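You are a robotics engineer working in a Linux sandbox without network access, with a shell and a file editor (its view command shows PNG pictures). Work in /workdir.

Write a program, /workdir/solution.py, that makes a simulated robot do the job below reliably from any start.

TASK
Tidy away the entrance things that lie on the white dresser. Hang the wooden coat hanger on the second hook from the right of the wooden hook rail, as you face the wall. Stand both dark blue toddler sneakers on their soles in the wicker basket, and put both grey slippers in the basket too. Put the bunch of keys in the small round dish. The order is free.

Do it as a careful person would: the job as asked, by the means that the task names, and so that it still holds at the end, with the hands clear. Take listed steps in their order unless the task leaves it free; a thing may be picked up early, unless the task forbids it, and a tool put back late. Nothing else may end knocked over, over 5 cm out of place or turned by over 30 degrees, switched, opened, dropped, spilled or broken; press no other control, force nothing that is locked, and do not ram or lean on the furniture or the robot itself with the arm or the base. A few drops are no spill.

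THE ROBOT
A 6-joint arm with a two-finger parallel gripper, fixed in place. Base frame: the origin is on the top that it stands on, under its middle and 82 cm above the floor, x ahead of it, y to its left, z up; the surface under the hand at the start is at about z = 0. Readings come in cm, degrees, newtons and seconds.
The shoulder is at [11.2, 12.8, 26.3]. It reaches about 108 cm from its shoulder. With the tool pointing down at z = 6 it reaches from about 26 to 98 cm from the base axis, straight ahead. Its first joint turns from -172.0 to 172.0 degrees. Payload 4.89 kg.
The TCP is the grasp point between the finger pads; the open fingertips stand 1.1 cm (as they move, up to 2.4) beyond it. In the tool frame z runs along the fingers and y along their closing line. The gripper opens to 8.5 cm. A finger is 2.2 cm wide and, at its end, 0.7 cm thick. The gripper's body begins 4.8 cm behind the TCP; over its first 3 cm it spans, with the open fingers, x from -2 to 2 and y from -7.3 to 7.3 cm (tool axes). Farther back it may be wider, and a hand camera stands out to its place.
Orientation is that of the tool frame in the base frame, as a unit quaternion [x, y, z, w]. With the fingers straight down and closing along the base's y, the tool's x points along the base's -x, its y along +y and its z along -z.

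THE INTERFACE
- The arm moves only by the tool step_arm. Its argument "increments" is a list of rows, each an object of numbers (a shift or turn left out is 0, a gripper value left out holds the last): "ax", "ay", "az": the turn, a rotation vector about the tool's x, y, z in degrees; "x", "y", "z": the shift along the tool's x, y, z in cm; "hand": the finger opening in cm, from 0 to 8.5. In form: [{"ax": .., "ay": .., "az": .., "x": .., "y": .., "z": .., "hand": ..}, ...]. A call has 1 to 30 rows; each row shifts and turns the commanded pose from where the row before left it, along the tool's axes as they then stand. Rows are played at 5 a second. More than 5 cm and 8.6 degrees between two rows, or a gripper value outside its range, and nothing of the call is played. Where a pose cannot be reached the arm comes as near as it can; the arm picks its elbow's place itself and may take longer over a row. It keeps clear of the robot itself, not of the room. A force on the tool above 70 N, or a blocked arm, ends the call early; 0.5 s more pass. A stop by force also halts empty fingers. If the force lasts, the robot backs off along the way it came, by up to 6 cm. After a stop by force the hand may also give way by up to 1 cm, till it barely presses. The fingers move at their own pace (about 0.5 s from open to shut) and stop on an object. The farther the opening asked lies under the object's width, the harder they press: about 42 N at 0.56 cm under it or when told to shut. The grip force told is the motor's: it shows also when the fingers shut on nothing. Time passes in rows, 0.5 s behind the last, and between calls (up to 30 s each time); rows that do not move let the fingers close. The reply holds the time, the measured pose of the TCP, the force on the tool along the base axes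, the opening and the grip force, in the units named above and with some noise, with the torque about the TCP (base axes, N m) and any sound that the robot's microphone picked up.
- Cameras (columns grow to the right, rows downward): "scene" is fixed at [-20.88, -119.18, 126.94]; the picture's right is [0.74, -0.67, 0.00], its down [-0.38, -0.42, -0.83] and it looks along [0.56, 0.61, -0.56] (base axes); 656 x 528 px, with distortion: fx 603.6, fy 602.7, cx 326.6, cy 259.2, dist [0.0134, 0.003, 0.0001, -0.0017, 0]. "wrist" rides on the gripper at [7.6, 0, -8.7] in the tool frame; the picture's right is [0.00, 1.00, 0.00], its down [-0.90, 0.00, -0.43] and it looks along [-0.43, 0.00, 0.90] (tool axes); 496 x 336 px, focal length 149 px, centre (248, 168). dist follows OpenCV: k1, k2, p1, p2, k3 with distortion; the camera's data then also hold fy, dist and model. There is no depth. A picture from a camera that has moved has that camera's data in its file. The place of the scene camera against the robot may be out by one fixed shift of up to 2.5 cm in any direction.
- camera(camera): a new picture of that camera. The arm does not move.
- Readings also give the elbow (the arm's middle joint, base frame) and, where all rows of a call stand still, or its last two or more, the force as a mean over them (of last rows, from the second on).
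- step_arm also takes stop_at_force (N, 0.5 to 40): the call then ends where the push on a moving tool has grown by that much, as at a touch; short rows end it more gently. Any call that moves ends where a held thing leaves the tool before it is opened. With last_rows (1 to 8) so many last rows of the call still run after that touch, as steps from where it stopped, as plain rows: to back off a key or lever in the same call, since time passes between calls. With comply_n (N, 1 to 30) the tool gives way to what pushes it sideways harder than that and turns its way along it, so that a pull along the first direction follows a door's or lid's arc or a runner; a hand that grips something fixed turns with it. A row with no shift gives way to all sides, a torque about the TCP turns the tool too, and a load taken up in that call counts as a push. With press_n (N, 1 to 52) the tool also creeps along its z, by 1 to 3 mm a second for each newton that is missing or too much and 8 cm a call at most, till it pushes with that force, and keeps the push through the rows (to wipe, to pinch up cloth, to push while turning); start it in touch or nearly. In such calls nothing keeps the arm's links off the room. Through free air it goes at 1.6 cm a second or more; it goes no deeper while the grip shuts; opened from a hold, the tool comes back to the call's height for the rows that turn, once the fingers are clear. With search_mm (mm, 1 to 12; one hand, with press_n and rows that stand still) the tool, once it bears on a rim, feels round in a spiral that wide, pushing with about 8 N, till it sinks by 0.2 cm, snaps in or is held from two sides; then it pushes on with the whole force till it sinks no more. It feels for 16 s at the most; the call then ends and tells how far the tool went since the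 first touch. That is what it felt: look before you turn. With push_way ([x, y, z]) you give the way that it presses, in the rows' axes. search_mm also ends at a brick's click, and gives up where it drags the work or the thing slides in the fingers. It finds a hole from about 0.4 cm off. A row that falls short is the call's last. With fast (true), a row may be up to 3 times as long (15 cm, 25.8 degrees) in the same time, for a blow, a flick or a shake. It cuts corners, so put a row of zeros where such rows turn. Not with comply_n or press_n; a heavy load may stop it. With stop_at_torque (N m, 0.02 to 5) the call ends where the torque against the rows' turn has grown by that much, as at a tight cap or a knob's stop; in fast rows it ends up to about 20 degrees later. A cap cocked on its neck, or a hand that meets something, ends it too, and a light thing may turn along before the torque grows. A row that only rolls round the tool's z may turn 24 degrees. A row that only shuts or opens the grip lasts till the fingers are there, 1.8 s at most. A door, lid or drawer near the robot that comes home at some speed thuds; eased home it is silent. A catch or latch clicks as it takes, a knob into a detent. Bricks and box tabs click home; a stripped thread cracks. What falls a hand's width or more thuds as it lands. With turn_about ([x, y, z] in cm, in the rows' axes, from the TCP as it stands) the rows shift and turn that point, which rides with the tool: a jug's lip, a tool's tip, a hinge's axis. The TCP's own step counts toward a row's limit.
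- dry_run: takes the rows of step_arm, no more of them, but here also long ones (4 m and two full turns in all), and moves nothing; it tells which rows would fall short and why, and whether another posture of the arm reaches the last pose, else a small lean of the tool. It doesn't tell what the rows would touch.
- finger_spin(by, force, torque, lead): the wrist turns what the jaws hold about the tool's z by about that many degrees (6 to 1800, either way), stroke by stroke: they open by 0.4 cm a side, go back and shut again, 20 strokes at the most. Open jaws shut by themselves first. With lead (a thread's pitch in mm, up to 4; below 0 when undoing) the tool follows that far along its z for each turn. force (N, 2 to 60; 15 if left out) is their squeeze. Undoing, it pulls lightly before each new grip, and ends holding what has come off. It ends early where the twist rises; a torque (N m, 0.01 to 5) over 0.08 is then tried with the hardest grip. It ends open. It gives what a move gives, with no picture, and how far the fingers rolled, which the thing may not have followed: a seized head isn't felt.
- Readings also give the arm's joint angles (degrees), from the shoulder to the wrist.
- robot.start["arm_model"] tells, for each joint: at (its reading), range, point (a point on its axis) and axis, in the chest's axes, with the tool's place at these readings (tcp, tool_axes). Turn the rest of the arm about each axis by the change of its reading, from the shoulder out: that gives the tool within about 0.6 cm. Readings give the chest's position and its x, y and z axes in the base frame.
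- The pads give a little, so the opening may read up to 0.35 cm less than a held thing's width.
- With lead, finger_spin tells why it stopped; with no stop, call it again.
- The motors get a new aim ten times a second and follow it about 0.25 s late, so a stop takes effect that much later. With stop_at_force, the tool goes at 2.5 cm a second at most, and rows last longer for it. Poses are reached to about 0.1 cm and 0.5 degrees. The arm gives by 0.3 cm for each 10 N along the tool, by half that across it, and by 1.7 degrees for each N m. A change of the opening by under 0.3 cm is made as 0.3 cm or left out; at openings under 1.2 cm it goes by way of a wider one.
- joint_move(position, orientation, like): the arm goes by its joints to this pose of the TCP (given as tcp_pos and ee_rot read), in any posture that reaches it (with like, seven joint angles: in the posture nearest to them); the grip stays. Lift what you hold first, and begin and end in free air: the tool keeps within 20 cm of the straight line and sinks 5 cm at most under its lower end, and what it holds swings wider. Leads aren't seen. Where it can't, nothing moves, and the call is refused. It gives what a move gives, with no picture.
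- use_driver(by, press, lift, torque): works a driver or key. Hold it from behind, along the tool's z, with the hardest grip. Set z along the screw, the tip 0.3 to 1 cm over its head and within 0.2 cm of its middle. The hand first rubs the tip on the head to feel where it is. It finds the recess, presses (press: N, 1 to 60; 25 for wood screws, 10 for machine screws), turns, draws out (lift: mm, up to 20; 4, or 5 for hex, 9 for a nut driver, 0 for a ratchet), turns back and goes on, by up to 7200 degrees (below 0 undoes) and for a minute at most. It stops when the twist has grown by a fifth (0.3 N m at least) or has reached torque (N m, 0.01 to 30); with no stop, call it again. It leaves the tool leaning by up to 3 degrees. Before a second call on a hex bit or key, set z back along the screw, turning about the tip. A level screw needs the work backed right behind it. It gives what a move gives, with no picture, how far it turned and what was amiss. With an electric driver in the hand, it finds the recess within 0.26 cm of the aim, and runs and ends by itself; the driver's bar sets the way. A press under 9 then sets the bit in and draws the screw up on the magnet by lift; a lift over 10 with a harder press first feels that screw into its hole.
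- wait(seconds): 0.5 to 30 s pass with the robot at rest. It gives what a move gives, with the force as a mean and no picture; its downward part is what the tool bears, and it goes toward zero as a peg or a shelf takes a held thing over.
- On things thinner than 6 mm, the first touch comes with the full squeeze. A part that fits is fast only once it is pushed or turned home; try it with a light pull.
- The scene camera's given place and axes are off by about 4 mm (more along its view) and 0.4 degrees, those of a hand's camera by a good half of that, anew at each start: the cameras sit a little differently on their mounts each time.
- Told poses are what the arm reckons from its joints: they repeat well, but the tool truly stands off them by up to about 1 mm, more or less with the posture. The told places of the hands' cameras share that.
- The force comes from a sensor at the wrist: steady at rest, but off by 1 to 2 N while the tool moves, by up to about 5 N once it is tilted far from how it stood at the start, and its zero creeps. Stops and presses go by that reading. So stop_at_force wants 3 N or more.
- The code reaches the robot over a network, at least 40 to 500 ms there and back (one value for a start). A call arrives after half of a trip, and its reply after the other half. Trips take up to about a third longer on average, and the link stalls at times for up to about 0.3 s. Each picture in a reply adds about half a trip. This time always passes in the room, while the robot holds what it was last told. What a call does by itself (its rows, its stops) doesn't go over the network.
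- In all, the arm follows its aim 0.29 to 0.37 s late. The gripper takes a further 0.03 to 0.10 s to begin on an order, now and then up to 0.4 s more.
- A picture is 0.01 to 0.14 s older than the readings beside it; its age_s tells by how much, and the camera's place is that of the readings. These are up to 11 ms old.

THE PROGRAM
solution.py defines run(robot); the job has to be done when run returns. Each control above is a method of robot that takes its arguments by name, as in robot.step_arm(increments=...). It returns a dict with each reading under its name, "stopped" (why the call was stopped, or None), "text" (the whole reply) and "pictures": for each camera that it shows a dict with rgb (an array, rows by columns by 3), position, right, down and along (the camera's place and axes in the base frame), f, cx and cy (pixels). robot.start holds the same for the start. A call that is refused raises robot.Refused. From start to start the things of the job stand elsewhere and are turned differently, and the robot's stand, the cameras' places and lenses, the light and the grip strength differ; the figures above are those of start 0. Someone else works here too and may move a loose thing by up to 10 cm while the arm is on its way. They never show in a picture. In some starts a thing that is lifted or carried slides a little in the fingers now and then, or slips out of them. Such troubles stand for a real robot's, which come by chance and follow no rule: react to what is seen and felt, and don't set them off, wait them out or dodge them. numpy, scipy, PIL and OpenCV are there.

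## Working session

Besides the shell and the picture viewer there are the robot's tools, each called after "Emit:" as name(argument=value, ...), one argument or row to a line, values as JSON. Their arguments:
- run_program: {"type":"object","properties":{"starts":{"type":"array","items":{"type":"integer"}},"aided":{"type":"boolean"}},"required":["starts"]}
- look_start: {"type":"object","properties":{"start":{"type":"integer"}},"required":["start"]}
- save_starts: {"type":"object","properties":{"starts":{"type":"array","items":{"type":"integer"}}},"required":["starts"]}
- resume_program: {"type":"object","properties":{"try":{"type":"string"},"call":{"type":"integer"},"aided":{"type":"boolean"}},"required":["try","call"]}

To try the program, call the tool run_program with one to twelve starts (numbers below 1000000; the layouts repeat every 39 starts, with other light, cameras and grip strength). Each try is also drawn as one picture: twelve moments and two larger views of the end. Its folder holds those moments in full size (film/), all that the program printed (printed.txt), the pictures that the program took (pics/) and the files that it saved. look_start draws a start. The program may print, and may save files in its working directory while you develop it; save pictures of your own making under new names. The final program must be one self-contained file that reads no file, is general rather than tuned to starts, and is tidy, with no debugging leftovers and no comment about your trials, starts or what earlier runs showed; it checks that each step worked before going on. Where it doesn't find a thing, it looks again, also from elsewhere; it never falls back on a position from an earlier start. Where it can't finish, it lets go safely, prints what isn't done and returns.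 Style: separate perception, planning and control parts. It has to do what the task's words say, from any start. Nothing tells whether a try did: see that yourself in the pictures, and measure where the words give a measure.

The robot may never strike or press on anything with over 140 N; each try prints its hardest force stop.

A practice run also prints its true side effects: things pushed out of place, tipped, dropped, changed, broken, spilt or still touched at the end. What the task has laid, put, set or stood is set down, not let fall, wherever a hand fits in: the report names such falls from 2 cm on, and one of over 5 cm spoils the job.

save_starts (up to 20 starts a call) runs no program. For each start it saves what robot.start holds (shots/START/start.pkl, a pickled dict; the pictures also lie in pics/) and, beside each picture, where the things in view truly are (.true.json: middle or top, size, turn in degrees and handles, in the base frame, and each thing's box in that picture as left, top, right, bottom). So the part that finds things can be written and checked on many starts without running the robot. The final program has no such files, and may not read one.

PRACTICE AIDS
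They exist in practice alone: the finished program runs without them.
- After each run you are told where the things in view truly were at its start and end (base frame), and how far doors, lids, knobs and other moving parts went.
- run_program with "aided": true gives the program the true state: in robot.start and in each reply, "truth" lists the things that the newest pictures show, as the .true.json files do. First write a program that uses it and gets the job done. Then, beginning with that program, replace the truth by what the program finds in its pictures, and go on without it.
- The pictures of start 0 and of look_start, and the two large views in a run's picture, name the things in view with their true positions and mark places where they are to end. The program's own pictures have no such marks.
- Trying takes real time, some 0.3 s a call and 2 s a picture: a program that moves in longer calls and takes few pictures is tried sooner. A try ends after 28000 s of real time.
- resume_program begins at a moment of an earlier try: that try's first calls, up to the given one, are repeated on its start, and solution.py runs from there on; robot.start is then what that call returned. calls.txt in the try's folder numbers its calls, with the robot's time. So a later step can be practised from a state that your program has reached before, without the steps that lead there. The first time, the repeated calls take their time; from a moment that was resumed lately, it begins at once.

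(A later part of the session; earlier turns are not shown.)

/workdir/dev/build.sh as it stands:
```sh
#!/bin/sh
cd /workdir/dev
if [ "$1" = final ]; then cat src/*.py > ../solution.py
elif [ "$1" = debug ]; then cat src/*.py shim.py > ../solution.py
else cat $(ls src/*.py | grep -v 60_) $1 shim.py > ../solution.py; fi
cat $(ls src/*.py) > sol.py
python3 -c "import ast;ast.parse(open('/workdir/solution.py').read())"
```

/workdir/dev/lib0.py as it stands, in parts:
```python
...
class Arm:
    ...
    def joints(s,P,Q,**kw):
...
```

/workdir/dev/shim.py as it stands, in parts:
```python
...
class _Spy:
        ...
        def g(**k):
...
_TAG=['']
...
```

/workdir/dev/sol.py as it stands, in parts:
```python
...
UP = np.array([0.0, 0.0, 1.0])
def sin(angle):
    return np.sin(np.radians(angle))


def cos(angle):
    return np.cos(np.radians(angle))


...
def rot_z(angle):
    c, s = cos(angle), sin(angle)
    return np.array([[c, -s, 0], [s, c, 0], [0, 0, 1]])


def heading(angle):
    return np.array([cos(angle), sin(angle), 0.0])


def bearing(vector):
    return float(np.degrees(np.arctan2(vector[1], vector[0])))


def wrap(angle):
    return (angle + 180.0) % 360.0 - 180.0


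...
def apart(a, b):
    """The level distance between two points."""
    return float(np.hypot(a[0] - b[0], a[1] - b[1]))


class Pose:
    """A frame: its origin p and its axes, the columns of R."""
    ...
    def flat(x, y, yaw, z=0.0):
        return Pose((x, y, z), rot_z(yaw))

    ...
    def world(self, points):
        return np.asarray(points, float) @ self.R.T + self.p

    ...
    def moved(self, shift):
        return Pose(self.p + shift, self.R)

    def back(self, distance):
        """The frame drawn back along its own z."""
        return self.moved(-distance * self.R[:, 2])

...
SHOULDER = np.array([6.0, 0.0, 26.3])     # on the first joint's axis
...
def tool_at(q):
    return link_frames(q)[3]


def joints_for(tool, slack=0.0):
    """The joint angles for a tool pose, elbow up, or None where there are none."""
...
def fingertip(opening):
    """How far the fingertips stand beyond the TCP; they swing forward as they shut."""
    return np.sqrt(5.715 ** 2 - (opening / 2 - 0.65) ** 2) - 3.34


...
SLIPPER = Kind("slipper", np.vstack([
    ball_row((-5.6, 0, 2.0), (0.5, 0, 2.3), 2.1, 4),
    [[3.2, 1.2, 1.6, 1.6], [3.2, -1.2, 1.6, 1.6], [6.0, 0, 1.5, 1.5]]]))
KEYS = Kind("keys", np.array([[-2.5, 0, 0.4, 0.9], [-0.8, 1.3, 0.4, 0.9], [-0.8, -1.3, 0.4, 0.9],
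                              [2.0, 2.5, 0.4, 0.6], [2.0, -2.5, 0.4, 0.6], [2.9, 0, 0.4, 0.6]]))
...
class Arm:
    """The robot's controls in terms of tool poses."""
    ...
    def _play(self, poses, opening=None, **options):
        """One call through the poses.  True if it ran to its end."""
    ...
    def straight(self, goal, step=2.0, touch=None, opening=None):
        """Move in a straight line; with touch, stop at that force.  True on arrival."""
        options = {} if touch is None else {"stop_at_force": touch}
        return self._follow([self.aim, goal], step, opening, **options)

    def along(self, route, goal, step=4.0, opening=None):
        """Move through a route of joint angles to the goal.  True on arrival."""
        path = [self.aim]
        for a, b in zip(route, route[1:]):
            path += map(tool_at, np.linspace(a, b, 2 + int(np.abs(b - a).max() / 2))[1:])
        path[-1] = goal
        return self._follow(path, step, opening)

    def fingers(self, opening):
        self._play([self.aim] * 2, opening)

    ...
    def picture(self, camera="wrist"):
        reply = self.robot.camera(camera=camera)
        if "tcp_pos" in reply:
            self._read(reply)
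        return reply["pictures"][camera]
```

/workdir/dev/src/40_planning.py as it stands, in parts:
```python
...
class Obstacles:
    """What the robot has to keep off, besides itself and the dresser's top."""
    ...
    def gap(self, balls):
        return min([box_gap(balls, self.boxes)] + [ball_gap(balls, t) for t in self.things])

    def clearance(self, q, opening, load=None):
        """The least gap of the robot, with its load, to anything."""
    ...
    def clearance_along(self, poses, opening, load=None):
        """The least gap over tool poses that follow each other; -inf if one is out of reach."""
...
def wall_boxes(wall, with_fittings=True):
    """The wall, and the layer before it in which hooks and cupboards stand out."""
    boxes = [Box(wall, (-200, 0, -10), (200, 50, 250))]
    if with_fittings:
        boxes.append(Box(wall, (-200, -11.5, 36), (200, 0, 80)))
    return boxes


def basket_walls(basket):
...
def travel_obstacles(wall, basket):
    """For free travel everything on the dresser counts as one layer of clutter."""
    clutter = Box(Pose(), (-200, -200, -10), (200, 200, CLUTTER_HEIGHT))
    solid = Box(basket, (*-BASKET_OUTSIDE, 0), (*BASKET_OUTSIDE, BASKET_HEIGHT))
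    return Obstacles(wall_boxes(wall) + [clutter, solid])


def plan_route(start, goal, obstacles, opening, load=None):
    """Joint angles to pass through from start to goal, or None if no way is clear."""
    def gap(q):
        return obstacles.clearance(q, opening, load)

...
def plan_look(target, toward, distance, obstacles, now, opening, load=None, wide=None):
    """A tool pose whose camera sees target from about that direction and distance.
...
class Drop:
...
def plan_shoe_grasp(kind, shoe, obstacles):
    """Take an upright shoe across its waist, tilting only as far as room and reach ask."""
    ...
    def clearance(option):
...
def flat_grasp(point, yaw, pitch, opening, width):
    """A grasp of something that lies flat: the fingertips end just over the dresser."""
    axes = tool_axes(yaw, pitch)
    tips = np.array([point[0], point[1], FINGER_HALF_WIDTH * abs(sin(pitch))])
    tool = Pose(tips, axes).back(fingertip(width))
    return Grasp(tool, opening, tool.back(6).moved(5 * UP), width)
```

View /workdir/out/a.png

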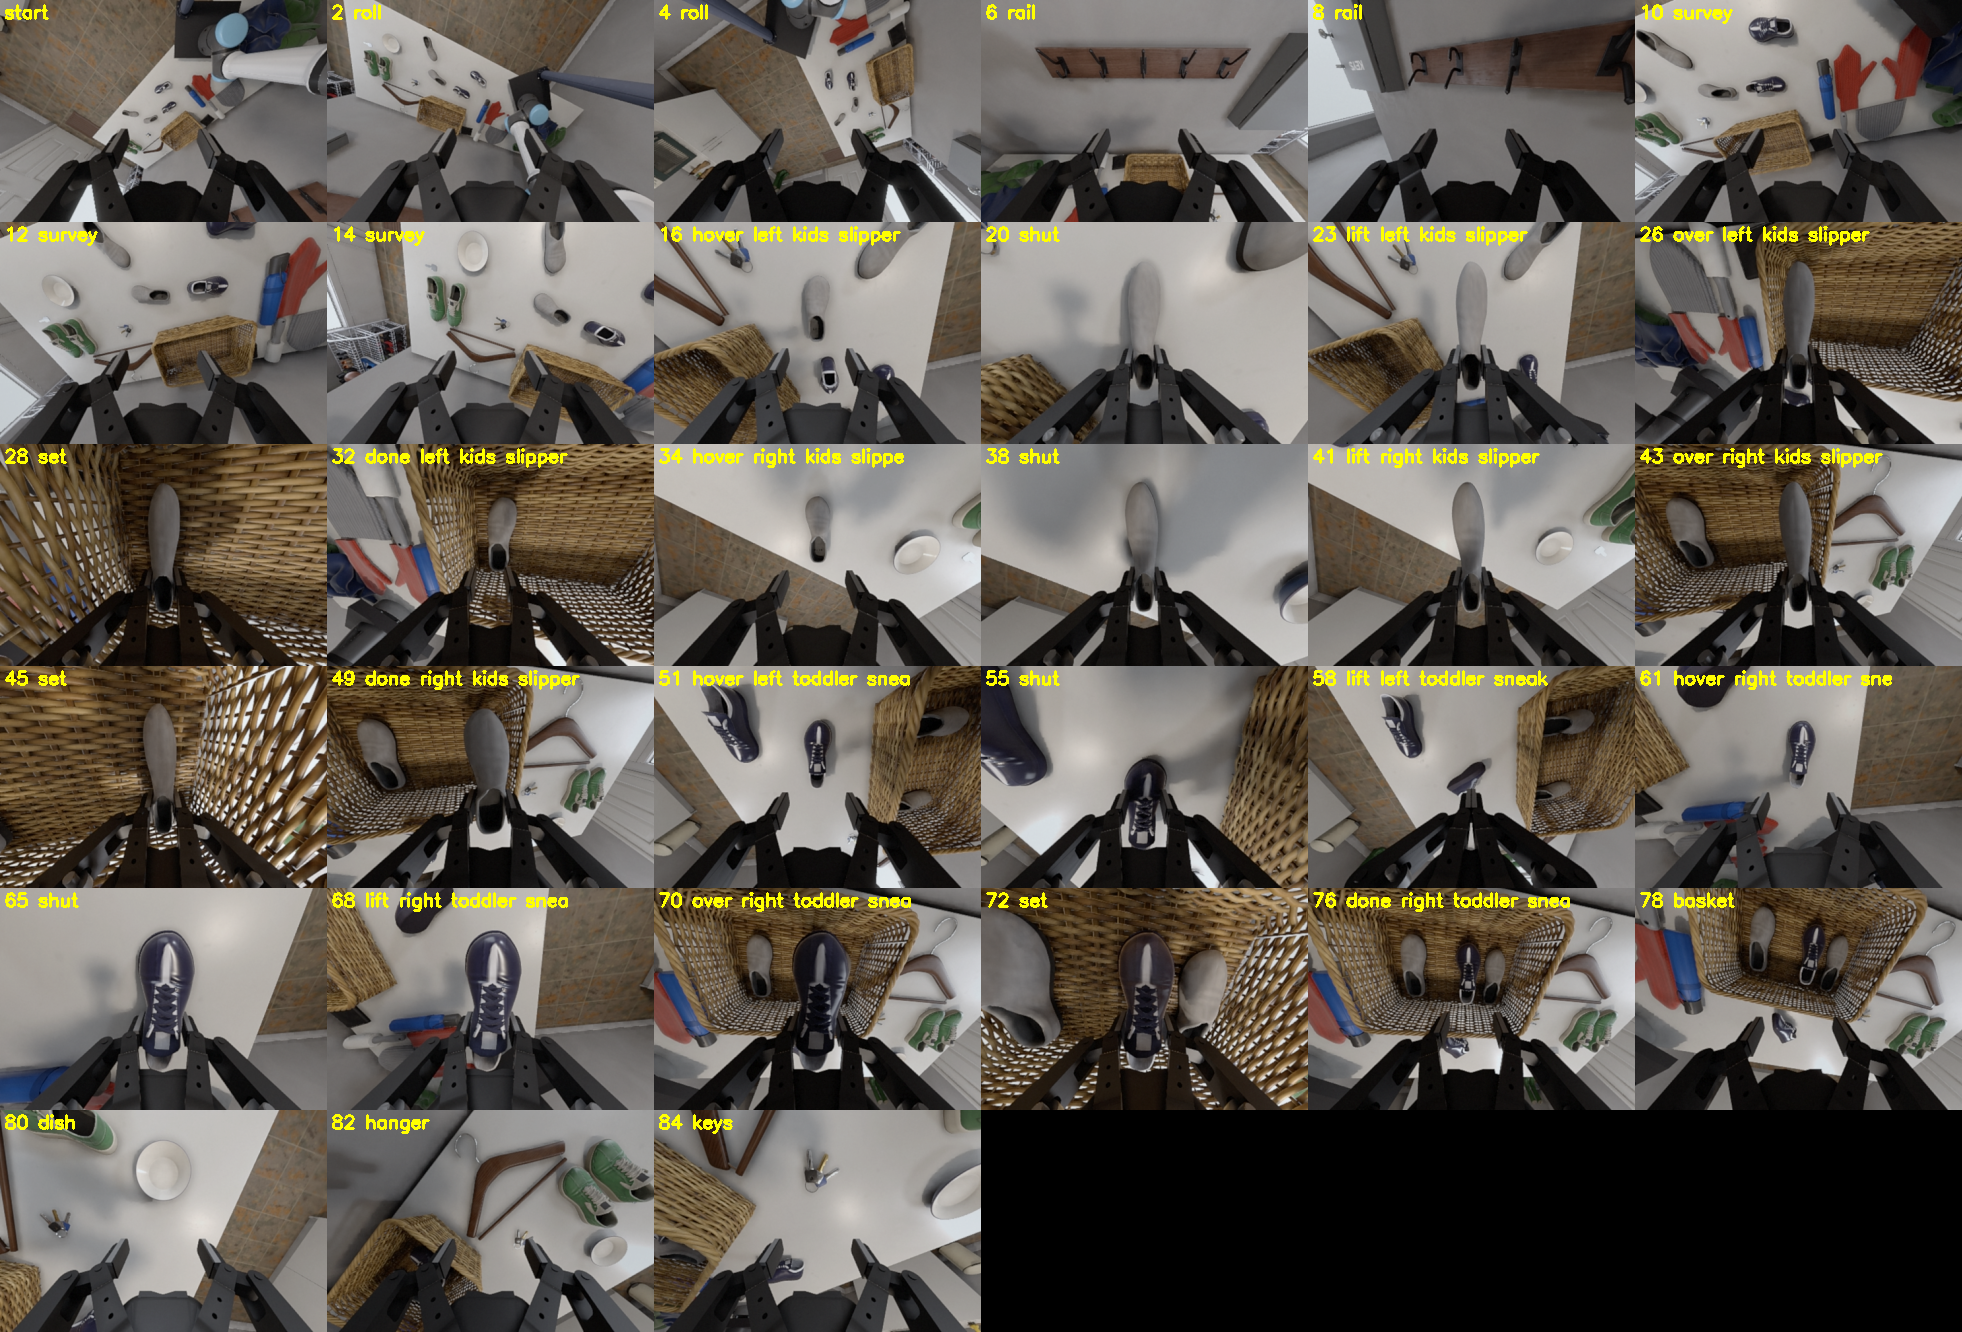

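```bash
cd /workdir/dev; cat > e5.py <<'E'
def true_pose(name):
    x=_TRUTH[name]; p=x.get('centre',x.get('top')); return Pose.flat(p[0],p[1],x['yaw'])
def brief(name):
    x=_TRUTH[name]; return x['centre'],x['yaw'],'tilt',x['tilt'],x['foot_top_z']
def run(robot):
    a=Arm(robot)
    def snap(tag,cam='wrist'): _TAG[0]=tag; a.picture(cam); _TAG[0]=''
    for r in (-70,70):
        q=a.joints.copy(); q[5]=robot.start['joint angles'][6]+r; p=tool_at(q); a.along([a.joints,q],p); snap('roll')
    basket=true_pose('basket'); wall=basket@Pose((-6.75,19.9,0))
    T=travel_obstacles(wall,basket)
    def go(goal,opening=None,load=None,step=4.):
        r=plan_route(a.joints,joints_for(goal),T,max(a.opening,opening or 0),load)
        if r is None: print('NO ROUTE',a.joints,joints_for(goal),T.clearance(a.joints,a.opening,load),T.clearance(joints_for(goal),a.opening,load)); raise SystemExit
        return a.along(r,goal,step,opening)
    def look(target,toward,dist,tag,wide=None):
        p=plan_look(target,toward,dist,T,a.joints,8.5,wide=wide); go(p,8.5); snap(tag)
    X=wall.R[:,0]
    look(wall.world((0,-2,65)),wall.R@(0,1,-.25),38,'rail',X); look(wall.world((14,-2,65)),wall.R@(0.5,1,-.1),28,'rail',X)
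    for u in (-15,15,45): look(wall.world((u,-48,0)),-UP,45,'survey',X)
    look(true_pose('key dish').p,-UP,24,'dish')
    O=Obstacles(wall_boxes(wall)+basket_walls(basket))
    N='bunch of keys'
    look(true_pose(N).p,-UP,20,'keys')
    for trial in range(3):
      for tries in range(3):
        k=true_pose(N); rad=bearing(k.p-SHOULDER); g=None
        for pitch in range(0,56,5):
            for dy in ([-15,-10,-20,0,-30],[-50,-40,-30,-20,-10],[30,25,20,10])[trial]:
                rel=wrap(rad+dy-k.yaw)
                pts=KEYS.balls[:,:2]@heading(rel+90)[:2]
                c=k.world((-.6,0,0)); c=c+heading(rad+dy+90)*((pts.max()+pts.min())/2+.6*heading(rel+90)[0])
                gg=flat_grasp(c,rad+dy,pitch,8.4,5.5)
                if O.clearance_along([gg.hover,gg.tool],8.4)>.5: g=gg;break
            if g: break
        if g is None: print('no grasp'); break
        go(g.hover,8.4); snap('hover keys'); m=true_pose(N).gap(k)[0]
        if m<.3: a.straight(g.tool.back(3)); snap('low keys'); m=true_pose(N).gap(k)[0]
        else: print('moved at hover',m); continue
        if m>.3: print('moved at low',m); a.straight(g.hover); continue
        ok=a.straight(g.tool.moved(-1.6*UP),.6,touch=4); 
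        z=a.pose.world((0,0,fingertip(8.4)))[2]-1.1*sin(pitch); snap('down keys')
        m=true_pose(N).gap(k)[0]
        if m>.3: print('moved at down',m); a.straight(g.hover); continue
        a.straight(g.tool.moved(UP*(z+.05))); a.fingers(0); snap('shut keys')
        print('r %.0f pitch %d rel %.0f touch z %.2f w %.2f F'%(apart(k.p,SHOULDER),pitch,rel,z,a.opening),a.force,brief(N),'from',k.p.round(1),round(k.yaw))
        here=a.aim
        a.straight(g.hover); robot.wait(seconds=4); snap('lift keys'); print('   lift',a.opening,brief(N))
        a.straight(here.moved(.1*UP)); a.fingers(8.4); a.straight(g.hover); snap('hover keys')
        break
    N='left kids slipper'
    for tries in range(3):
        s=true_pose(N); g=plan_shoe_grasp(SLIPPER,s,O); go(g.hover,g.opening); snap('hover '+N)
        if true_pose(N).gap(s)[0]>.3: print('slipper moved at hover'); continue
        a.straight(g.tool.back(5)); snap('low '+N)
        if true_pose(N).gap(s)[0]>.3: print('slipper moved at low'); a.straight(g.hover); continue
        a.straight(g.tool,1,touch=5); snap('down '+N)
        if true_pose(N).gap(s)[0]>.3: print('slipper moved at down'); a.straight(g.hover); continue
        out=[]
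        for w in (4.6,4.2,3.8,3.4,3.0,2.6): a.fingers(w); out.append((w,a.opening,a.squeeze))
        print(out); a.fingers(6); a.straight(g.hover); break
E
./build.sh e5.py
```

```text
(no output)
```

Emit:
run_program(
  starts=[2,7,17,19,26,34],
  aided=true,
)

```text
start 2: the program ran to its end; ended at 175 s after 87 calls; force stops 1, the hardest at 70 N; side effects: keys was dropped, not set down; bunch of keys was let fall 7 cm into its place; picture: runs/008_start2/film.png
truly, at the start (base frame, cm): wooden hanger middle [21.9, -50.6, 0.7], turned 180.0 degrees; fourth hook rail hook top [51.0, -59.4, 66.8], turned 180.0 degrees; right toddler sneaker middle [88.1, -5.3, 3.6], turned -29.0 degrees; basket top [58.0, -45.0, 0.8], turned 180.0 degrees; left toddler sneaker middle [70.9, -3.4, 3.6], turned 33.0 degrees; left kids slipper middle [52.5, -5.8, 2.3], turned 82.0 degrees; right kids slipper middle [31.0, -16.4, 2.2], turned -169.0 degrees; bunch of keys middle [24.9, -27.1, 0.3], turned 44.0 degrees; key dish top [37.5, -4.3, 0.8], turned -171.0 degrees; key cabinet door middle [4.9, -56.7, 56.0], turned to 0.0 degrees (shut 0.0, open 105.0)
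truly, at the end (base frame, cm): wooden hanger middle [21.9, -50.6, 0.7], turned 180.0 degrees; fourth hook rail hook top [51.0, -59.4, 66.8], turned 180.0 degrees; right toddler sneaker middle [88.1, -5.3, 3.6], turned -29.0 degrees; left toddler sneaker middle [70.9, -3.4, 3.6], turned 33.0 degrees; left kids slipper middle [52.7, -5.8, 2.3], turned 83.0 degrees; right kids slipper middle [31.0, -16.4, 2.2], turned -169.0 degrees; bunch of keys middle [38.9, -42.8, 1.7], turned -117.0 degrees; key dish top [37.5, -4.3, 0.8], turned -171.0 degrees; trinket dish middle [37.5, -4.3, 1.2], turned -171.0 degrees; hat basket middle [58.2, -45.0, 6.5], turned 180.0 degrees; top right hall dresser drawer middle [31.1, -17.7, -17.1], slid to 0.0 (shut 0.0, open 63.3); folding umbrella middle [88.2, -29.5, 2.6], turned -90.0 degrees
truly, parts that move: key cabinet door turns from 0 (shut) to 105 (open) degrees: 0 at the start, 0 to 0 on the way, 0 at the end; key cabinet lock turns from 0 (shut) to 90 (open) degrees: 0 at the start, 0 to 0 on the way, 0 at the end; top right hall dresser drawer slides from 0 (shut) to 633 (open) mm: 0 at the start, 0 to 0 on the way, 0 at the end; middle right hall dresser drawer slides from 0 (shut) to 633 (open) mm: 0 at the start, 0 to 0 on the way, 0 at the end
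  [5] out of reach, approached as far as the arm can: row 13 (row 13: the arm would meet the robot's body; short by 0.6 cm and 1.0 degrees)
  [7] out of reach, approached as far as the arm can: row 1 (row 1: the arm would meet the robot's body; short by 1.2 cm and 1.0 degrees)
moved at low 9.12414379544733
r 42 pitch 0 rel -120 touch z 0.27 w 0.00 F [-2.2 -0.1 27.2] ([32.8, -32.7, 0.3], 68.0, 'tilt', 1, [-0.1, 0.8]) from [ 31.5 -33.4   0. ] 57
  [33] STOP stopped in row 5: the held thing left the tool; the commanded pose is now the measured one ['straight', 'run', 'run']
   lift 0.0 ([32.8, -32.5, 0.3], 68.0, 'tilt', 0, [0.0, 0.7])
r 43 pitch 10 rel -147 touch z -0.00 w 3.69 F [-1.1  1.1 11.3] ([35.2, -31.9, 0.3], 69.0, 'tilt', 0, [0.0, 0.7]) from [ 34. -32.   0.] 68
  [50] STOP stopped in row 8: the held thing left the tool; the commanded pose is now the measured one ['straight', 'run', 'run']
   lift 0.0 ([39.0, -42.9, 1.7], -118.0, 'tilt', 18, [0.0, 3.5])
  [53] STOP stopped in row 8: the force on the tool passed its limit at 70 N (the readings are from after the stop); the c ['straight', 'run', 'run']
  [60] out of reach, approached as far as the arm can: row 4 (row 4: the arm would meet the robot's body; short by 1.6 cm and 0.0 degrees)
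  [62] out of reach, approached as far as the arm can: row 2 (row 2: the arm would meet the robot's body; short by 0.4 cm and 0.0 degrees)
r 54 pitch 55 rel 96 touch z 5.30 w 0.00 F [0.8 1.1 1.6] ([38.9, -42.8, 1.7], -117.0, 'tilt', 0, [1.4, 2.1]) from [ 39.  -42.9   0. ] -118
   lift 0.0 ([38.9, -42.8, 1.7], -117.0, 'tilt', 0, [1.4, 2.1])
[(4.6, 4.63, 0.1), (4.2, 4.24, 1.0), (3.8, 3.8, 2.3), (3.4, 3.48, 4.0), (3.0, 3.25, 7.1), (2.6, 2.96, 10.8)]

start 7: the program ran to its end; ended at 149 s after 87 calls; force stops 0; side effects: none; picture: runs/008_start7/film.png
truly, at the start (base frame, cm): wooden hanger middle [98.1, 50.6, 0.7], turned 0.0 degrees; fourth hook rail hook top [69.0, 59.4, 66.8], turned 0.0 degrees; right toddler sneaker middle [28.7, 3.5, 3.6], turned -49.0 degrees; basket top [62.0, 45.0, 0.8], turned 0.0 degrees; left toddler sneaker middle [59.4, -1.8, 3.6], turned -11.0 degrees; left kids slipper middle [49.1, 24.5, 2.3], turned -19.0 degrees; right kids slipper middle [65.9, 9.1, 2.2], turned -10.0 degrees; bunch of keys middle [94.7, 27.6, 0.3], turned -62.0 degrees; key dish top [103.4, -3.6, 0.8], turned 9.0 degrees
truly, at the end (base frame, cm): wooden hanger middle [98.1, 50.6, 0.7], turned 0.0 degrees; fourth hook rail hook top [69.0, 59.4, 66.8], turned 0.0 degrees; right toddler sneaker middle [28.7, 3.5, 3.6], turned -49.0 degrees; left toddler sneaker middle [59.4, -1.8, 3.6], turned -11.0 degrees; left kids slipper middle [49.0, 24.1, 2.3], turned -19.0 degrees; right kids slipper middle [65.9, 9.1, 2.2], turned -10.0 degrees; bunch of keys middle [101.5, 21.1, 0.3], turned -51.0 degrees; key dish top [103.4, -3.6, 0.8], turned 9.0 degrees; folding umbrella middle [31.8, 29.5, 2.6], turned 90.0 degrees; hat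 basket middle [62.0, 45.0, 6.5], turned 0.0 degrees; mitten middle [21.7, 27.9, 0.9], its own corners (two of the hem, then the upper outer ends) [[27.2, 19.0, 1.0], [11.7, 23.7, 1.0], [18.8, 40.7, 0.9], [26.4, 40.7, 1.0]], the middle of its top edge [19.8, 40.7, 1.5], 100% lying open; wallet middle [38.0, 57.5, 0.9], turned 10.0 degrees; lint roller middle [26.0, 51.8, 2.6], turned 90.0 degrees
truly, parts that move: top right hall dresser drawer slides from 0 (shut) to 633 (open) mm: 0 at the start, 0 to 0 on the way, 0 at the end; middle right hall dresser drawer slides from 0 (shut) to 633 (open) mm: 0 at the start, 0 to 0 on the way, 0 at the end
moved at low 6.082762530298213
r 97 pitch 15 rel 72 touch z -0.05 w 4.49 F [-0.8 -0.8  4.7] ([99.9, 23.6, 0.3], -70.0, 'tilt', 5, [-0.4, 1.1]) from [100.1  24.8   0. ] -72
   lift 4.49 ([98.3, 23.6, 10.8], -70.0, 'tilt', 6, [10.0, 11.6])
r 97 pitch 15 rel 34 touch z -0.03 w 2.52 F [-0.1  0.2  9.5] ([99.4, 22.1, 0.3], -61.0, 'tilt', 0, [0.0, 0.7]) from [99.9 23.6  0. ] -70
   lift 2.52 ([98.0, 22.9, 10.4], -61.0, 'tilt', 1, [9.9, 10.8])
r 96 pitch 10 rel 99 touch z -0.01 w 0.00 F [-0.8  0.1 13.8] ([101.7, 21.0, 0.4], -50.0, 'tilt', 1, [-0.1, 0.8]) from [99.3 22.1  0. ] -61
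  [66] STOP stopped in row 4: the held thing left the tool; the commanded pose is now the measured one ['straight', 'run', 'run']
   lift 0.0 ([101.5, 21.0, 0.3], -50.0, 'tilt', 0, [0.0, 0.7])
  [81] STOP stopped in row 2: the held thing left the tool; the commanded pose is now the measured one ['run', 'run', '<module>']
  [82] STOP stopped in row 2: the held thing left the tool; the commanded pose is now the measured one ['run', 'run', '<module>']
[(4.6, 4.63, 0.1), (4.2, 4.32, 0.3), (3.8, 4.03, 5.6), (3.4, 3.6, 4.8), (3.0, 3.31, 8.0), (2.6, 3.0, 11.4)]

start 17: the program ran to its end; ended at 124 s after 66 calls; force stops 0; side effects: none; picture: runs/008_start17/film.png
truly, at the start (base frame, cm): wooden hanger middle [97.5, 52.6, 0.7], turned 6.0 degrees; fourth hook rail hook top [64.0, 59.4, 66.8], turned 0.0 degrees; right toddler sneaker middle [37.0, 2.3, 3.6], turned 69.0 degrees; basket top [57.0, 45.0, 0.8], turned 0.0 degrees; left toddler sneaker middle [54.9, 4.5, 3.6], turned 87.0 degrees; left kids slipper middle [77.5, 24.7, 2.3], turned 16.0 degrees; right kids slipper middle [74.3, 3.3, 2.2], turned 101.0 degrees; bunch of keys middle [111.0, 9.8, 0.3], turned -50.0 degrees; key dish top [100.3, -5.4, 0.8], turned 87.0 degrees
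truly, at the end (base frame, cm): wooden hanger middle [97.5, 52.6, 0.7], turned 6.0 degrees; fourth hook rail hook top [64.0, 59.4, 66.8], turned 0.0 degrees; right toddler sneaker middle [37.0, 2.3, 3.6], turned 69.0 degrees; basket top [57.0, 45.0, 0.8], turned 0.0 degrees; left toddler sneaker middle [54.9, 4.5, 3.6], turned 87.0 degrees; left kids slipper middle [77.6, 24.6, 2.3], turned 16.0 degrees; right kids slipper middle [74.3, 3.3, 2.2], turned 101.0 degrees; bunch of keys middle [114.5, 9.3, 0.3], turned 61.0 degrees; key dish top [100.3, -5.4, 0.8], turned 87.0 degrees; hat basket middle [57.0, 45.0, 6.5], turned 0.0 degrees; top right hall dresser drawer middle [83.9, 17.7, -17.1], slid to 0.0 (shut 0.0, open 63.3); right kids sneaker middle [106.9, 28.0, 3.5], turned 84.0 degrees; trinket dish middle [100.3, -5.4, 1.2], turned 87.0 degrees; left kids sneaker middle [115.6, 28.0, 3.5], turned 92.0 degrees
truly, parts that move: top right hall dresser drawer slides from 0 (shut) to 633 (open) mm: 0 at the start, 0 to 0 on the way, 0 at the end; middle right hall dresser drawer slides from 0 (shut) to 633 (open) mm: 0 at the start, 0 to 0 on the way, 0 at the end
r 105 pitch 40 rel 40 touch z -0.12 w 2.52 F [-0.5  2.5  3.4] ([112.3, 8.2, 0.4], -26.0, 'tilt', 0, [0.0, 0.7]) from [111.    9.8   0. ] -50
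   lift 2.52 ([108.4, 8.8, 9.6], -26.0, 'tilt', 0, [9.3, 10.0])
r 107 pitch 55 rel 10 touch z -0.09 w 2.57 F [-1.6  2.6  3.3] ([113.7, 7.1, 0.4], -24.0, 'tilt', 6, [-0.3, 1.1]) from [112.3   8.2   0. ] -26
  [45] STOP stopped in row 4: the held thing left the tool; the commanded pose is now the measured one ['straight', 'run', 'run']
   lift 0.0 ([114.3, 9.2, 0.3], 70.0, 'tilt', 0, [0.0, 0.7])
no grasp
[(4.6, 4.68, 0.2), (4.2, 4.2, 0.1), (3.8, 3.89, 1.6), (3.4, 3.55, 3.3), (3.0, 3.29, 6.0), (2.6, 3.07, 8.8)]

start 19: the program ran to its end; ended at 154 s after 82 calls; force stops 0; side effects: none; picture: runs/008_start19/film.png
truly, at the start (base frame, cm): wooden hanger middle [26.5, 98.1, 0.7], turned 45.0 degrees; fourth hook rail hook top [-0.3, 83.7, 66.8], turned 45.0 degrees; right toddler sneaker middle [23.0, 29.1, 3.6], turned 140.0 degrees; basket top [5.0, 68.6, 0.8], turned 45.0 degrees; left toddler sneaker middle [21.1, 50.5, 3.6], turned -19.0 degrees; left kids slipper middle [42.3, 47.9, 2.3], turned -29.0 degrees; right kids slipper middle [34.6, 67.0, 2.2], turned -41.0 degrees; bunch of keys middle [67.7, 82.1, 0.3], turned 119.0 degrees; key dish top [62.0, 57.1, 0.8], turned 74.0 degrees
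truly, at the end (base frame, cm): wooden hanger middle [26.5, 98.1, 0.7], turned 45.0 degrees; fourth hook rail hook top [-0.3, 83.7, 66.8], turned 45.0 degrees; right toddler sneaker middle [23.0, 29.1, 3.6], turned 140.0 degrees; left toddler sneaker middle [21.1, 50.5, 3.6], turned -19.0 degrees; left kids slipper middle [42.1, 47.1, 2.3], turned -27.0 degrees; right kids slipper middle [34.6, 67.0, 2.2], turned -41.0 degrees; bunch of keys middle [67.0, 87.2, 0.3], turned -144.0 degrees; key dish top [62.0, 57.1, 0.8], turned 74.0 degrees; trinket dish middle [62.0, 57.1, 1.2], turned 74.0 degrees; hat basket middle [5.0, 68.6, 6.5], turned 45.0 degrees
truly, parts that move: key cabinet door turns from 0 (shut) to 105 (open) degrees: 0 at the start, 0 to 0 on the way, 0 at the end
r 103 pitch 30 rel -81 touch z 0.06 w 0.85 F [-1.7 -1.3  7.8] ([67.8, 83.7, 0.3], -179.0, 'tilt', 7, [-0.5, 1.2]) from [67.7 82.1  0. ] 119
   lift 0.85 ([65.4, 81.9, 9.9], -179.0, 'tilt', 7, [9.0, 10.7])
r 104 pitch 45 rel -142 touch z 2.15 w 0.00 F [-1.3 -2.  -1.6] ([67.6, 84.1, 0.3], 176.0, 'tilt', 0, [0.0, 0.7]) from [67.6 84.1  0. ] 176
   lift 0.0 ([67.6, 84.1, 0.3], 176.0, 'tilt', 0, [0.0, 0.7])
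r 104 pitch 35 rel -102 touch z 0.11 w 0.88 F [ 0.8 -2.6  2.8] ([67.2, 87.1, 0.4], -138.0, 'tilt', 3, [-0.1, 0.9]) from [67.6 84.1  0. ] 176
   lift 0.88 ([66.0, 83.8, 9.8], -138.0, 'tilt', 3, [9.3, 10.3])
  [77] STOP stopped in row 2: the held thing left the tool; the commanded pose is now the measured one ['run', 'run', '<module>']
[(4.6, 4.64, 0.7), (4.2, 4.25, 1.6), (3.8, 3.8, 5.7), (3.4, 3.44, 5.0), (3.0, 3.24, 10.1), (2.6, 2.95, 11.1)]

start 26: the program ran to its end; ended at 170 s after 87 calls; force stops 0; side effects: none; picture: runs/008_start26/film.png
truly, at the start (base frame, cm): wooden hanger middle [105.1, -33.5, 0.7], turned -45.0 degrees; right toddler sneaker middle [47.3, -14.6, 3.6], turned 6.0 degrees; basket top [75.7, -12.0, 0.8], turned -45.0 degrees; left toddler sneaker middle [46.5, -40.0, 3.6], turned 38.0 degrees; left kids slipper middle [61.0, -26.9, 2.3], turned -39.0 degrees; right kids slipper middle [74.2, -44.6, 2.2], turned 45.0 degrees; bunch of keys middle [84.2, -46.9, 0.3], turned -158.0 degrees; key dish top [60.6, -57.3, 0.8], turned -104.0 degrees
truly, at the end (base frame, cm): wooden hanger middle [105.1, -33.5, 0.7], turned -45.0 degrees; right toddler sneaker middle [47.3, -14.6, 3.6], turned 6.0 degrees; basket top [75.7, -12.0, 0.8], turned -45.0 degrees; left toddler sneaker middle [46.5, -40.0, 3.6], turned 38.0 degrees; left kids slipper middle [60.7, -27.2, 2.3], turned -43.0 degrees; right kids slipper middle [74.2, -44.6, 2.2], turned 45.0 degrees; bunch of keys middle [85.8, -58.1, 0.3], turned 163.0 degrees; key dish top [60.6, -57.3, 0.8], turned -104.0 degrees; hat basket middle [75.7, -12.0, 6.5], turned -45.0 degrees; folding umbrella middle [43.3, -1.6, 2.6], turned 45.0 degrees; trinket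 dish middle [60.6, -57.3, 1.2], turned -104.0 degrees; mitten middle [35.1, 4.4, 0.9], its own corners (two of the hem, then the upper outer ends) [[32.7, -5.8, 1.0], [25.1, 8.5, 1.0], [42.0, 15.5, 0.9], [47.5, 10.1, 1.0]], the middle of its top edge [42.8, 14.8, 1.5], 100% lying open; wallet middle [67.5, 13.8, 0.9], turned -35.0 degrees; top right hall dresser drawer middle [75.4, -50.4, -17.1], slid to 0.0 (shut 0.0, open 63.3)
truly, parts that move: key cabinet door turns from 0 (shut) to 105 (open) degrees: 0 at the start, 0 to 0 on the way, 0 at the end; top right hall dresser drawer slides from 0 (shut) to 633 (open) mm: 0 at the start, 0 to 0 on the way, 0 at the end; middle right hall dresser drawer slides from 0 (shut) to 633 (open) mm: 0 at the start, 0 to 0 on the way, 0 at the end
moved at low 9.552486587271398
r 100 pitch 20 rel 108 touch z -0.04 w 0.00 F [-1.2  0.9  9.8] ([89.1, -56.3, 0.3], 154.0, 'tilt', 0, [0.0, 0.7]) from [ 89.1 -55.1   0. ] -157
  [33] STOP stopped in row 4: the held thing left the tool; the commanded pose is now the measured one ['straight', 'run', 'run']
   lift 0.0 ([89.0, -56.3, 0.3], 155.0, 'tilt', 0, [0.0, 0.7])
r 100 pitch 25 rel 133 touch z 0.04 w 0.00 F [-3.1  0.2 12.2] ([87.1, -58.8, 0.3], 151.0, 'tilt', 0, [0.0, 0.7]) from [ 87.9 -57.5   0. ] 162
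  [49] STOP stopped in row 3: the held thing left the tool; the commanded pose is now the measured one ['straight', 'run', 'run']
   lift 0.0 ([86.9, -58.6, 0.3], 151.0, 'tilt', 0, [0.0, 0.7])
r 99 pitch 20 rel -164 touch z 0.01 w 3.67 F [-1.7 -0.6  6.1] ([85.7, -58.3, 0.3], 163.0, 'tilt', 0, [0.0, 0.7]) from [ 85.8 -59.4   0. ] 152
   lift 3.67 ([83.7, -57.8, 10.4], 163.0, 'tilt', 0, [10.0, 10.7])
  [81] STOP stopped in row 2: the held thing left the tool; the commanded pose is now the measured one ['run', 'run', '<module>']
[(4.6, 4.61, 0.1), (4.2, 4.28, 2.5), (3.8, 4.0, 8.5), (3.4, 3.56, 6.5), (3.0, 3.28, 9.6), (2.6, 2.95, 13.1)]

start 34: the program ran to its end; ended at 140 s after 86 calls; force stops 0; side effects: none; picture: runs/008_start34/film.png
truly, at the start (base frame, cm): wooden hanger middle [91.0, -26.4, 0.7], turned -45.0 degrees; fourth hook rail hook top [76.7, 0.3, 66.8], turned -45.0 degrees; right toddler sneaker middle [35.3, -15.4, 3.6], turned 50.0 degrees; basket top [61.5, -4.9, 0.8], turned -45.0 degrees; left toddler sneaker middle [20.8, -31.1, 3.6], turned -69.0 degrees; left kids slipper middle [52.5, -23.8, 2.3], turned 130.0 degrees; right kids slipper middle [54.2, -42.5, 2.2], turned 171.0 degrees; bunch of keys middle [68.0, -48.4, 0.3], turned 31.0 degrees; key dish top [72.9, -74.4, 0.8], turned -145.0 degrees
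truly, at the end (base frame, cm): wooden hanger middle [91.0, -26.4, 0.7], turned -45.0 degrees; fourth hook rail hook top [76.7, 0.3, 66.8], turned -45.0 degrees; right toddler sneaker middle [35.3, -15.4, 3.6], turned 50.0 degrees; basket top [61.5, -4.9, 0.8], turned -45.0 degrees; left toddler sneaker middle [20.8, -31.1, 3.6], turned -69.0 degrees; left kids slipper middle [57.0, -29.1, 2.3], turned 132.0 degrees; right kids slipper middle [54.2, -42.5, 2.2], turned 171.0 degrees; bunch of keys middle [69.6, -51.4, 0.3], turned 33.0 degrees; key dish top [72.9, -74.4, 0.8], turned -145.0 degrees; hat basket middle [61.5, -4.9, 6.5], turned -45.0 degrees; top right hall dresser drawer middle [61.2, -43.3, -17.1], slid to 0.0 (shut 0.0, open 63.3); right kids sneaker middle [84.8, -52.2, 3.5], turned 39.0 degrees; left kids sneaker middle [90.9, -58.3, 3.5], turned 47.0 degrees
truly, parts that move: key cabinet door turns from 0 (shut) to 105 (open) degrees: 0 at the start, 0 to 0 on the way, 0 at the end; top right hall dresser drawer slides from 0 (shut) to 633 (open) mm: 0 at the start, 0 to 0 on the way, 0 at the end; middle right hall dresser drawer slides from 0 (shut) to 633 (open) mm: 0 at the start, 0 to 0 on the way, 0 at the end
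r 79 pitch 0 rel -89 touch z 0.01 w 0.00 F [ 0.1 -0.1 17.9] ([69.0, -48.6, 0.3], 20.0, 'tilt', 1, [-0.1, 0.7]) from [ 68.  -48.4   0. ] 31
  [28] STOP stopped in row 4: the held thing left the tool; the commanded pose is now the measured one ['straight', 'run', 'run']
   lift 0.03 ([68.9, -48.4, 0.3], 20.0, 'tilt', 0, [0.0, 0.7])
r 79 pitch 0 rel -108 touch z -0.01 w 0.73 F [ 0.3  0.7 19.6] ([70.2, -48.0, 0.3], 35.0, 'tilt', 1, [-0.1, 0.7]) from [ 68.9 -48.4   0. ] 20
  [44] STOP stopped in row 4: the held thing left the tool; the commanded pose is now the measured one ['straight', 'run', 'run']
   lift 0.0 ([70.0, -47.9, 0.3], 35.0, 'tilt', 0, [0.0, 0.7])
r 80 pitch 0 rel -42 touch z 0.00 w 4.51 F [ 0.5  4.2 16.5] ([70.0, -48.8, 0.7], 33.0, 'tilt', 9, [-0.4, 1.8]) from [ 70.  -47.9   0. ] 35
  [61] STOP stopped in row 4: the held thing left the tool; the commanded pose is now the measured one ['straight', 'run', 'run']
   lift 0.0 ([69.7, -49.5, 0.3], 33.0, 'tilt', 0, [0.0, 0.7])
slipper moved at low
[(4.6, 4.58, 0.1), (4.2, 4.2, 0.2), (3.8, 3.92, 2.0), (3.4, 3.6, 3.7), (3.0, 3.33, 5.9), (2.6, 3.08, 9.3)]
```

```bash
cd /workdir/dev; cat > e6.py <<'E'
def true_pose(name):
    x=_TRUTH[name]; p=x.get('centre',x.get('top')); return Pose.flat(p[0],p[1],x['yaw'])
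def key_points():
    P=[]
    for ang in (-30,0,30):
        F=Pose.flat(-2.3,0,ang)
        P+=[F.world((x,y,0)) for x in np.linspace(.45,2.8,7) for y in np.linspace(-1.2,1.2,7)]
        P+=[F.world((x,y,0)) for x in np.linspace(2.8,5.7,9) for y in (-.42,.42)]
    P+=[np.array([-2.3,0,0])+1.3*heading(a) for a in range(0,360,20)]
    return np.array(P)
def run(robot):
    a=Arm(robot)
    def snap(tag,cam='wrist'): _TAG[0]=tag; a.picture(cam); _TAG[0]=''
    basket=true_pose('basket'); wall=basket@Pose((-6.75,19.9,0))
    T=travel_obstacles(wall,basket); O=Obstacles(wall_boxes(wall)+basket_walls(basket))
    def go(goal,opening=None,load=None,step=4.):
        r=plan_route(a.joints,joints_for(goal),T,max(a.opening,opening or 0),load)
        if r is None: print('NO ROUTE'); raise SystemExit
        return a.along(r,goal,step,opening)
    N='bunch of keys'; home=true_pose(N).p.copy(); KP=key_points(); out=open('trials.txt','w')
    for pitch in PITCHES:
      for rel in RELS:
        for tries in range(3):
            k=true_pose(N); yaw=k.yaw+rel
            L=(KP-(-.7,0,0))@rot_z(rel); inside=L[abs(L[:,0])<1.1]; lo,hi=inside[:,1].min(),inside[:,1].max()
            c=k.world((-.7,0,0))+heading(yaw+90)*(lo+hi)/2; w0=min(8.5,hi-lo+1.6)
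            t=np.tan(np.radians(max(pitch,.01))); off=1.1*cos(pitch)-(min(.35/t,2.2*cos(pitch))-.35*t)/2
            c=c+heading(yaw)*off
            at=lambda w:flat_grasp(c,yaw,pitch,w0,w).tool
            g=flat_grasp(c,yaw,pitch,w0,w0)
            if O.clearance_along([g.hover,g.tool],w0)<.5: g=None; break
            go(g.hover,w0); a.straight(g.tool.back(2.5)); snap('low keys')
            if true_pose(N).gap(k)[0]<.3: break
            a.straight(g.hover)
        if g is None: print(pitch,rel,'unreachable',file=out); continue
        a.straight(g.tool.moved(-1*UP),.5,touch=4)
        z=a.pose.world((0,0,fingertip(a.opening)))[2]-1.1*sin(pitch)
        w=a.opening; fz=[]
        while w>.7:
            w-=.45; a._play([at(w).moved(UP*(z+.02))]*2,w); fz.append(a.force[2])
            if a.squeeze>6: break
        a.fingers(max(0,a.opening-.6)); w1=a.opening; sq=a.squeeze
        here=a.aim; a.straight(here.moved(4*UP),1.5); robot.wait(seconds=3); snap('lift keys'); x=_TRUTH[N]
        held=x['centre'][2]>2
        print('pitch %d rel %d: z %.2f span %.1f w %.2f->%.2f sq %.0f fz %.1f..%.1f'%(pitch,rel,z,hi-lo,w1,a.opening,sq,min(fz),max(fz)),'HELD' if held else 'lost','tilt',x['tilt'],'turn',round(wrap(x['yaw']-k.yaw)),file=out); out.flush()
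        if held:
            d=home-np.array(x['centre']); d[2]=0
            if joints_for(here.moved(d+4*UP)) is None: d*=0
            a.straight(here.moved(d+4*UP)); a.straight(here.moved(d+1*UP));  a.straight(here.moved(d),.5,touch=4)
        a.fingers(min(8.5,a.opening+1.5) if held else 5); a.straight(a.aim.back(6).moved(5*UP)); snap('hover keys')
PITCHES=(0,20,40); RELS=(0,180,30,-150,-30,150,60,-120,-60,120,90,-90,15,-15,165,-165)
E
./build.sh e6.py
```

```text
(no output)
```

Emit:
run_program(
  starts=[14],
  aided=true,
)

```text
start 14: the program ran to its end; ended at 1217 s after 822 calls; force stops 0; side effects: none; picture: runs/009_start14/film.png
truly, at the start (base frame, cm): wooden hanger middle [98.1, -26.4, 0.7], turned -45.0 degrees; fourth hook rail hook top [83.7, 0.3, 66.8], turned -45.0 degrees; right toddler sneaker middle [36.9, -13.1, 3.6], turned -4.0 degrees; basket top [68.6, -4.9, 0.8], turned -45.0 degrees; left toddler sneaker middle [57.6, -29.1, 3.6], turned -4.0 degrees; left kids slipper middle [33.8, -33.7, 2.3], turned 75.0 degrees; right kids slipper middle [79.7, -42.5, 2.2], turned -78.0 degrees; bunch of keys middle [58.9, -51.2, 0.3], turned -158.0 degrees; key dish top [73.5, -72.7, 0.8], turned -149.0 degrees
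truly, at the end (base frame, cm): wooden hanger middle [98.1, -26.4, 0.7], turned -45.0 degrees; fourth hook rail hook top [83.7, 0.3, 66.8], turned -45.0 degrees; right toddler sneaker middle [36.9, -13.1, 3.6], turned -4.0 degrees; basket top [68.6, -4.9, 0.8], turned -45.0 degrees; left toddler sneaker middle [57.6, -29.1, 3.6], turned -4.0 degrees; left kids slipper middle [33.8, -33.7, 2.3], turned 75.0 degrees; right kids slipper middle [79.7, -42.5, 2.2], turned -78.0 degrees; bunch of keys middle [59.8, -51.6, 0.3], turned 72.0 degrees; key dish top [73.5, -72.7, 0.8], turned -149.0 degrees; trinket dish middle [73.5, -72.7, 1.2], turned -149.0 degrees; top right hall dresser drawer middle [68.3, -43.3, -17.1], slid to 0.0 (shut 0.0, open 63.3); right kids sneaker middle [91.9, -52.2, 3.5], turned 39.0 degrees; cabinet key middle [92.7, -69.8, 0.1], turned -45.0 degrees; left kids sneaker middle [98.0, -58.3, 3.5], turned 47.0 degrees
truly, parts that move: top right hall dresser drawer slides from 0 (shut) to 633 (open) mm: 0 at the start, 0 to 0 on the way, 0 at the end; middle right hall dresser drawer slides from 0 (shut) to 633 (open) mm: 0 at the start, 0 to 0 on the way, 0 at the end
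ow 2: the held thing left the tool; the commanded pose is now the measured one ['run', '<module>', '_run_code']
  [330] STOP stopped in row 5: the held thing left the tool; the commanded pose is now the measured one ['straight', 'run', 'run']
  [349] STOP stopped in row 2: the held thing left the tool; the commanded pose is now the measured one ['run', '<module>', '_run_code']
  [352] STOP stopped in row 4: the held thing left the tool; the commanded pose is now the measured one ['straight', 'run', 'run']
  [371] STOP stopped in row 2: the held thing left the tool; the commanded pose is now the measured one ['run', '<module>', '_run_code']
  [375] STOP stopped in row 5: the held thing left the tool; the commanded pose is now the measured one ['straight', 'run', 'run']
  [462] STOP stopped in row 2: the held thing left the tool; the commanded pose is now the measured one ['run', '<module>', '_run_code']
  [465] STOP stopped in row 4: the held thing left the tool; the commanded pose is now the measured one ['straight', 'run', 'run']
  [486] STOP stopped in row 5: the held thing left the tool; the commanded pose is now the measured one ['straight', 'run', 'run']
  [501] STOP stopped in row 5: the held thing left the tool; the commanded pose is now the measured one ['straight', 'run', 'run']
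  [557] STOP stopped in row 4: the held thing left the tool; the commanded pose is now the measured one ['straight', 'run', 'run']
  [593] STOP stopped in row 2: the held thing left the tool; the commanded pose is now the measured one ['run', 'run', '<module>']
  [610] STOP stopped in row 2: the held thing left the tool; the commanded pose is now the measured one ['run', '<module>', '_run_code']
  [631] STOP stopped in row 2: the held thing left the tool; the commanded pose is now the measured one ['run', '<module>', '_run_code']
  [705] STOP stopped in row 5: the held thing left the tool; the commanded pose is now the measured one ['straight', 'run', 'run']
  [745] STOP stopped in row 5: the held thing left the tool; the commanded pose is now the measured one ['straight', 'run', 'run']
  [761] STOP stopped in row 3: the held thing left the tool; the commanded pose is now the measured one ['straight', 'run', 'run']
  [778] STOP stopped in row 3: the held thing left the tool; the commanded pose is now the measured one ['straight', 'run', 'run']
  [816] STOP stopped in row 2: the held thing left the tool; the commanded pose is now the measured one ['run', 'run', '<module>']
```

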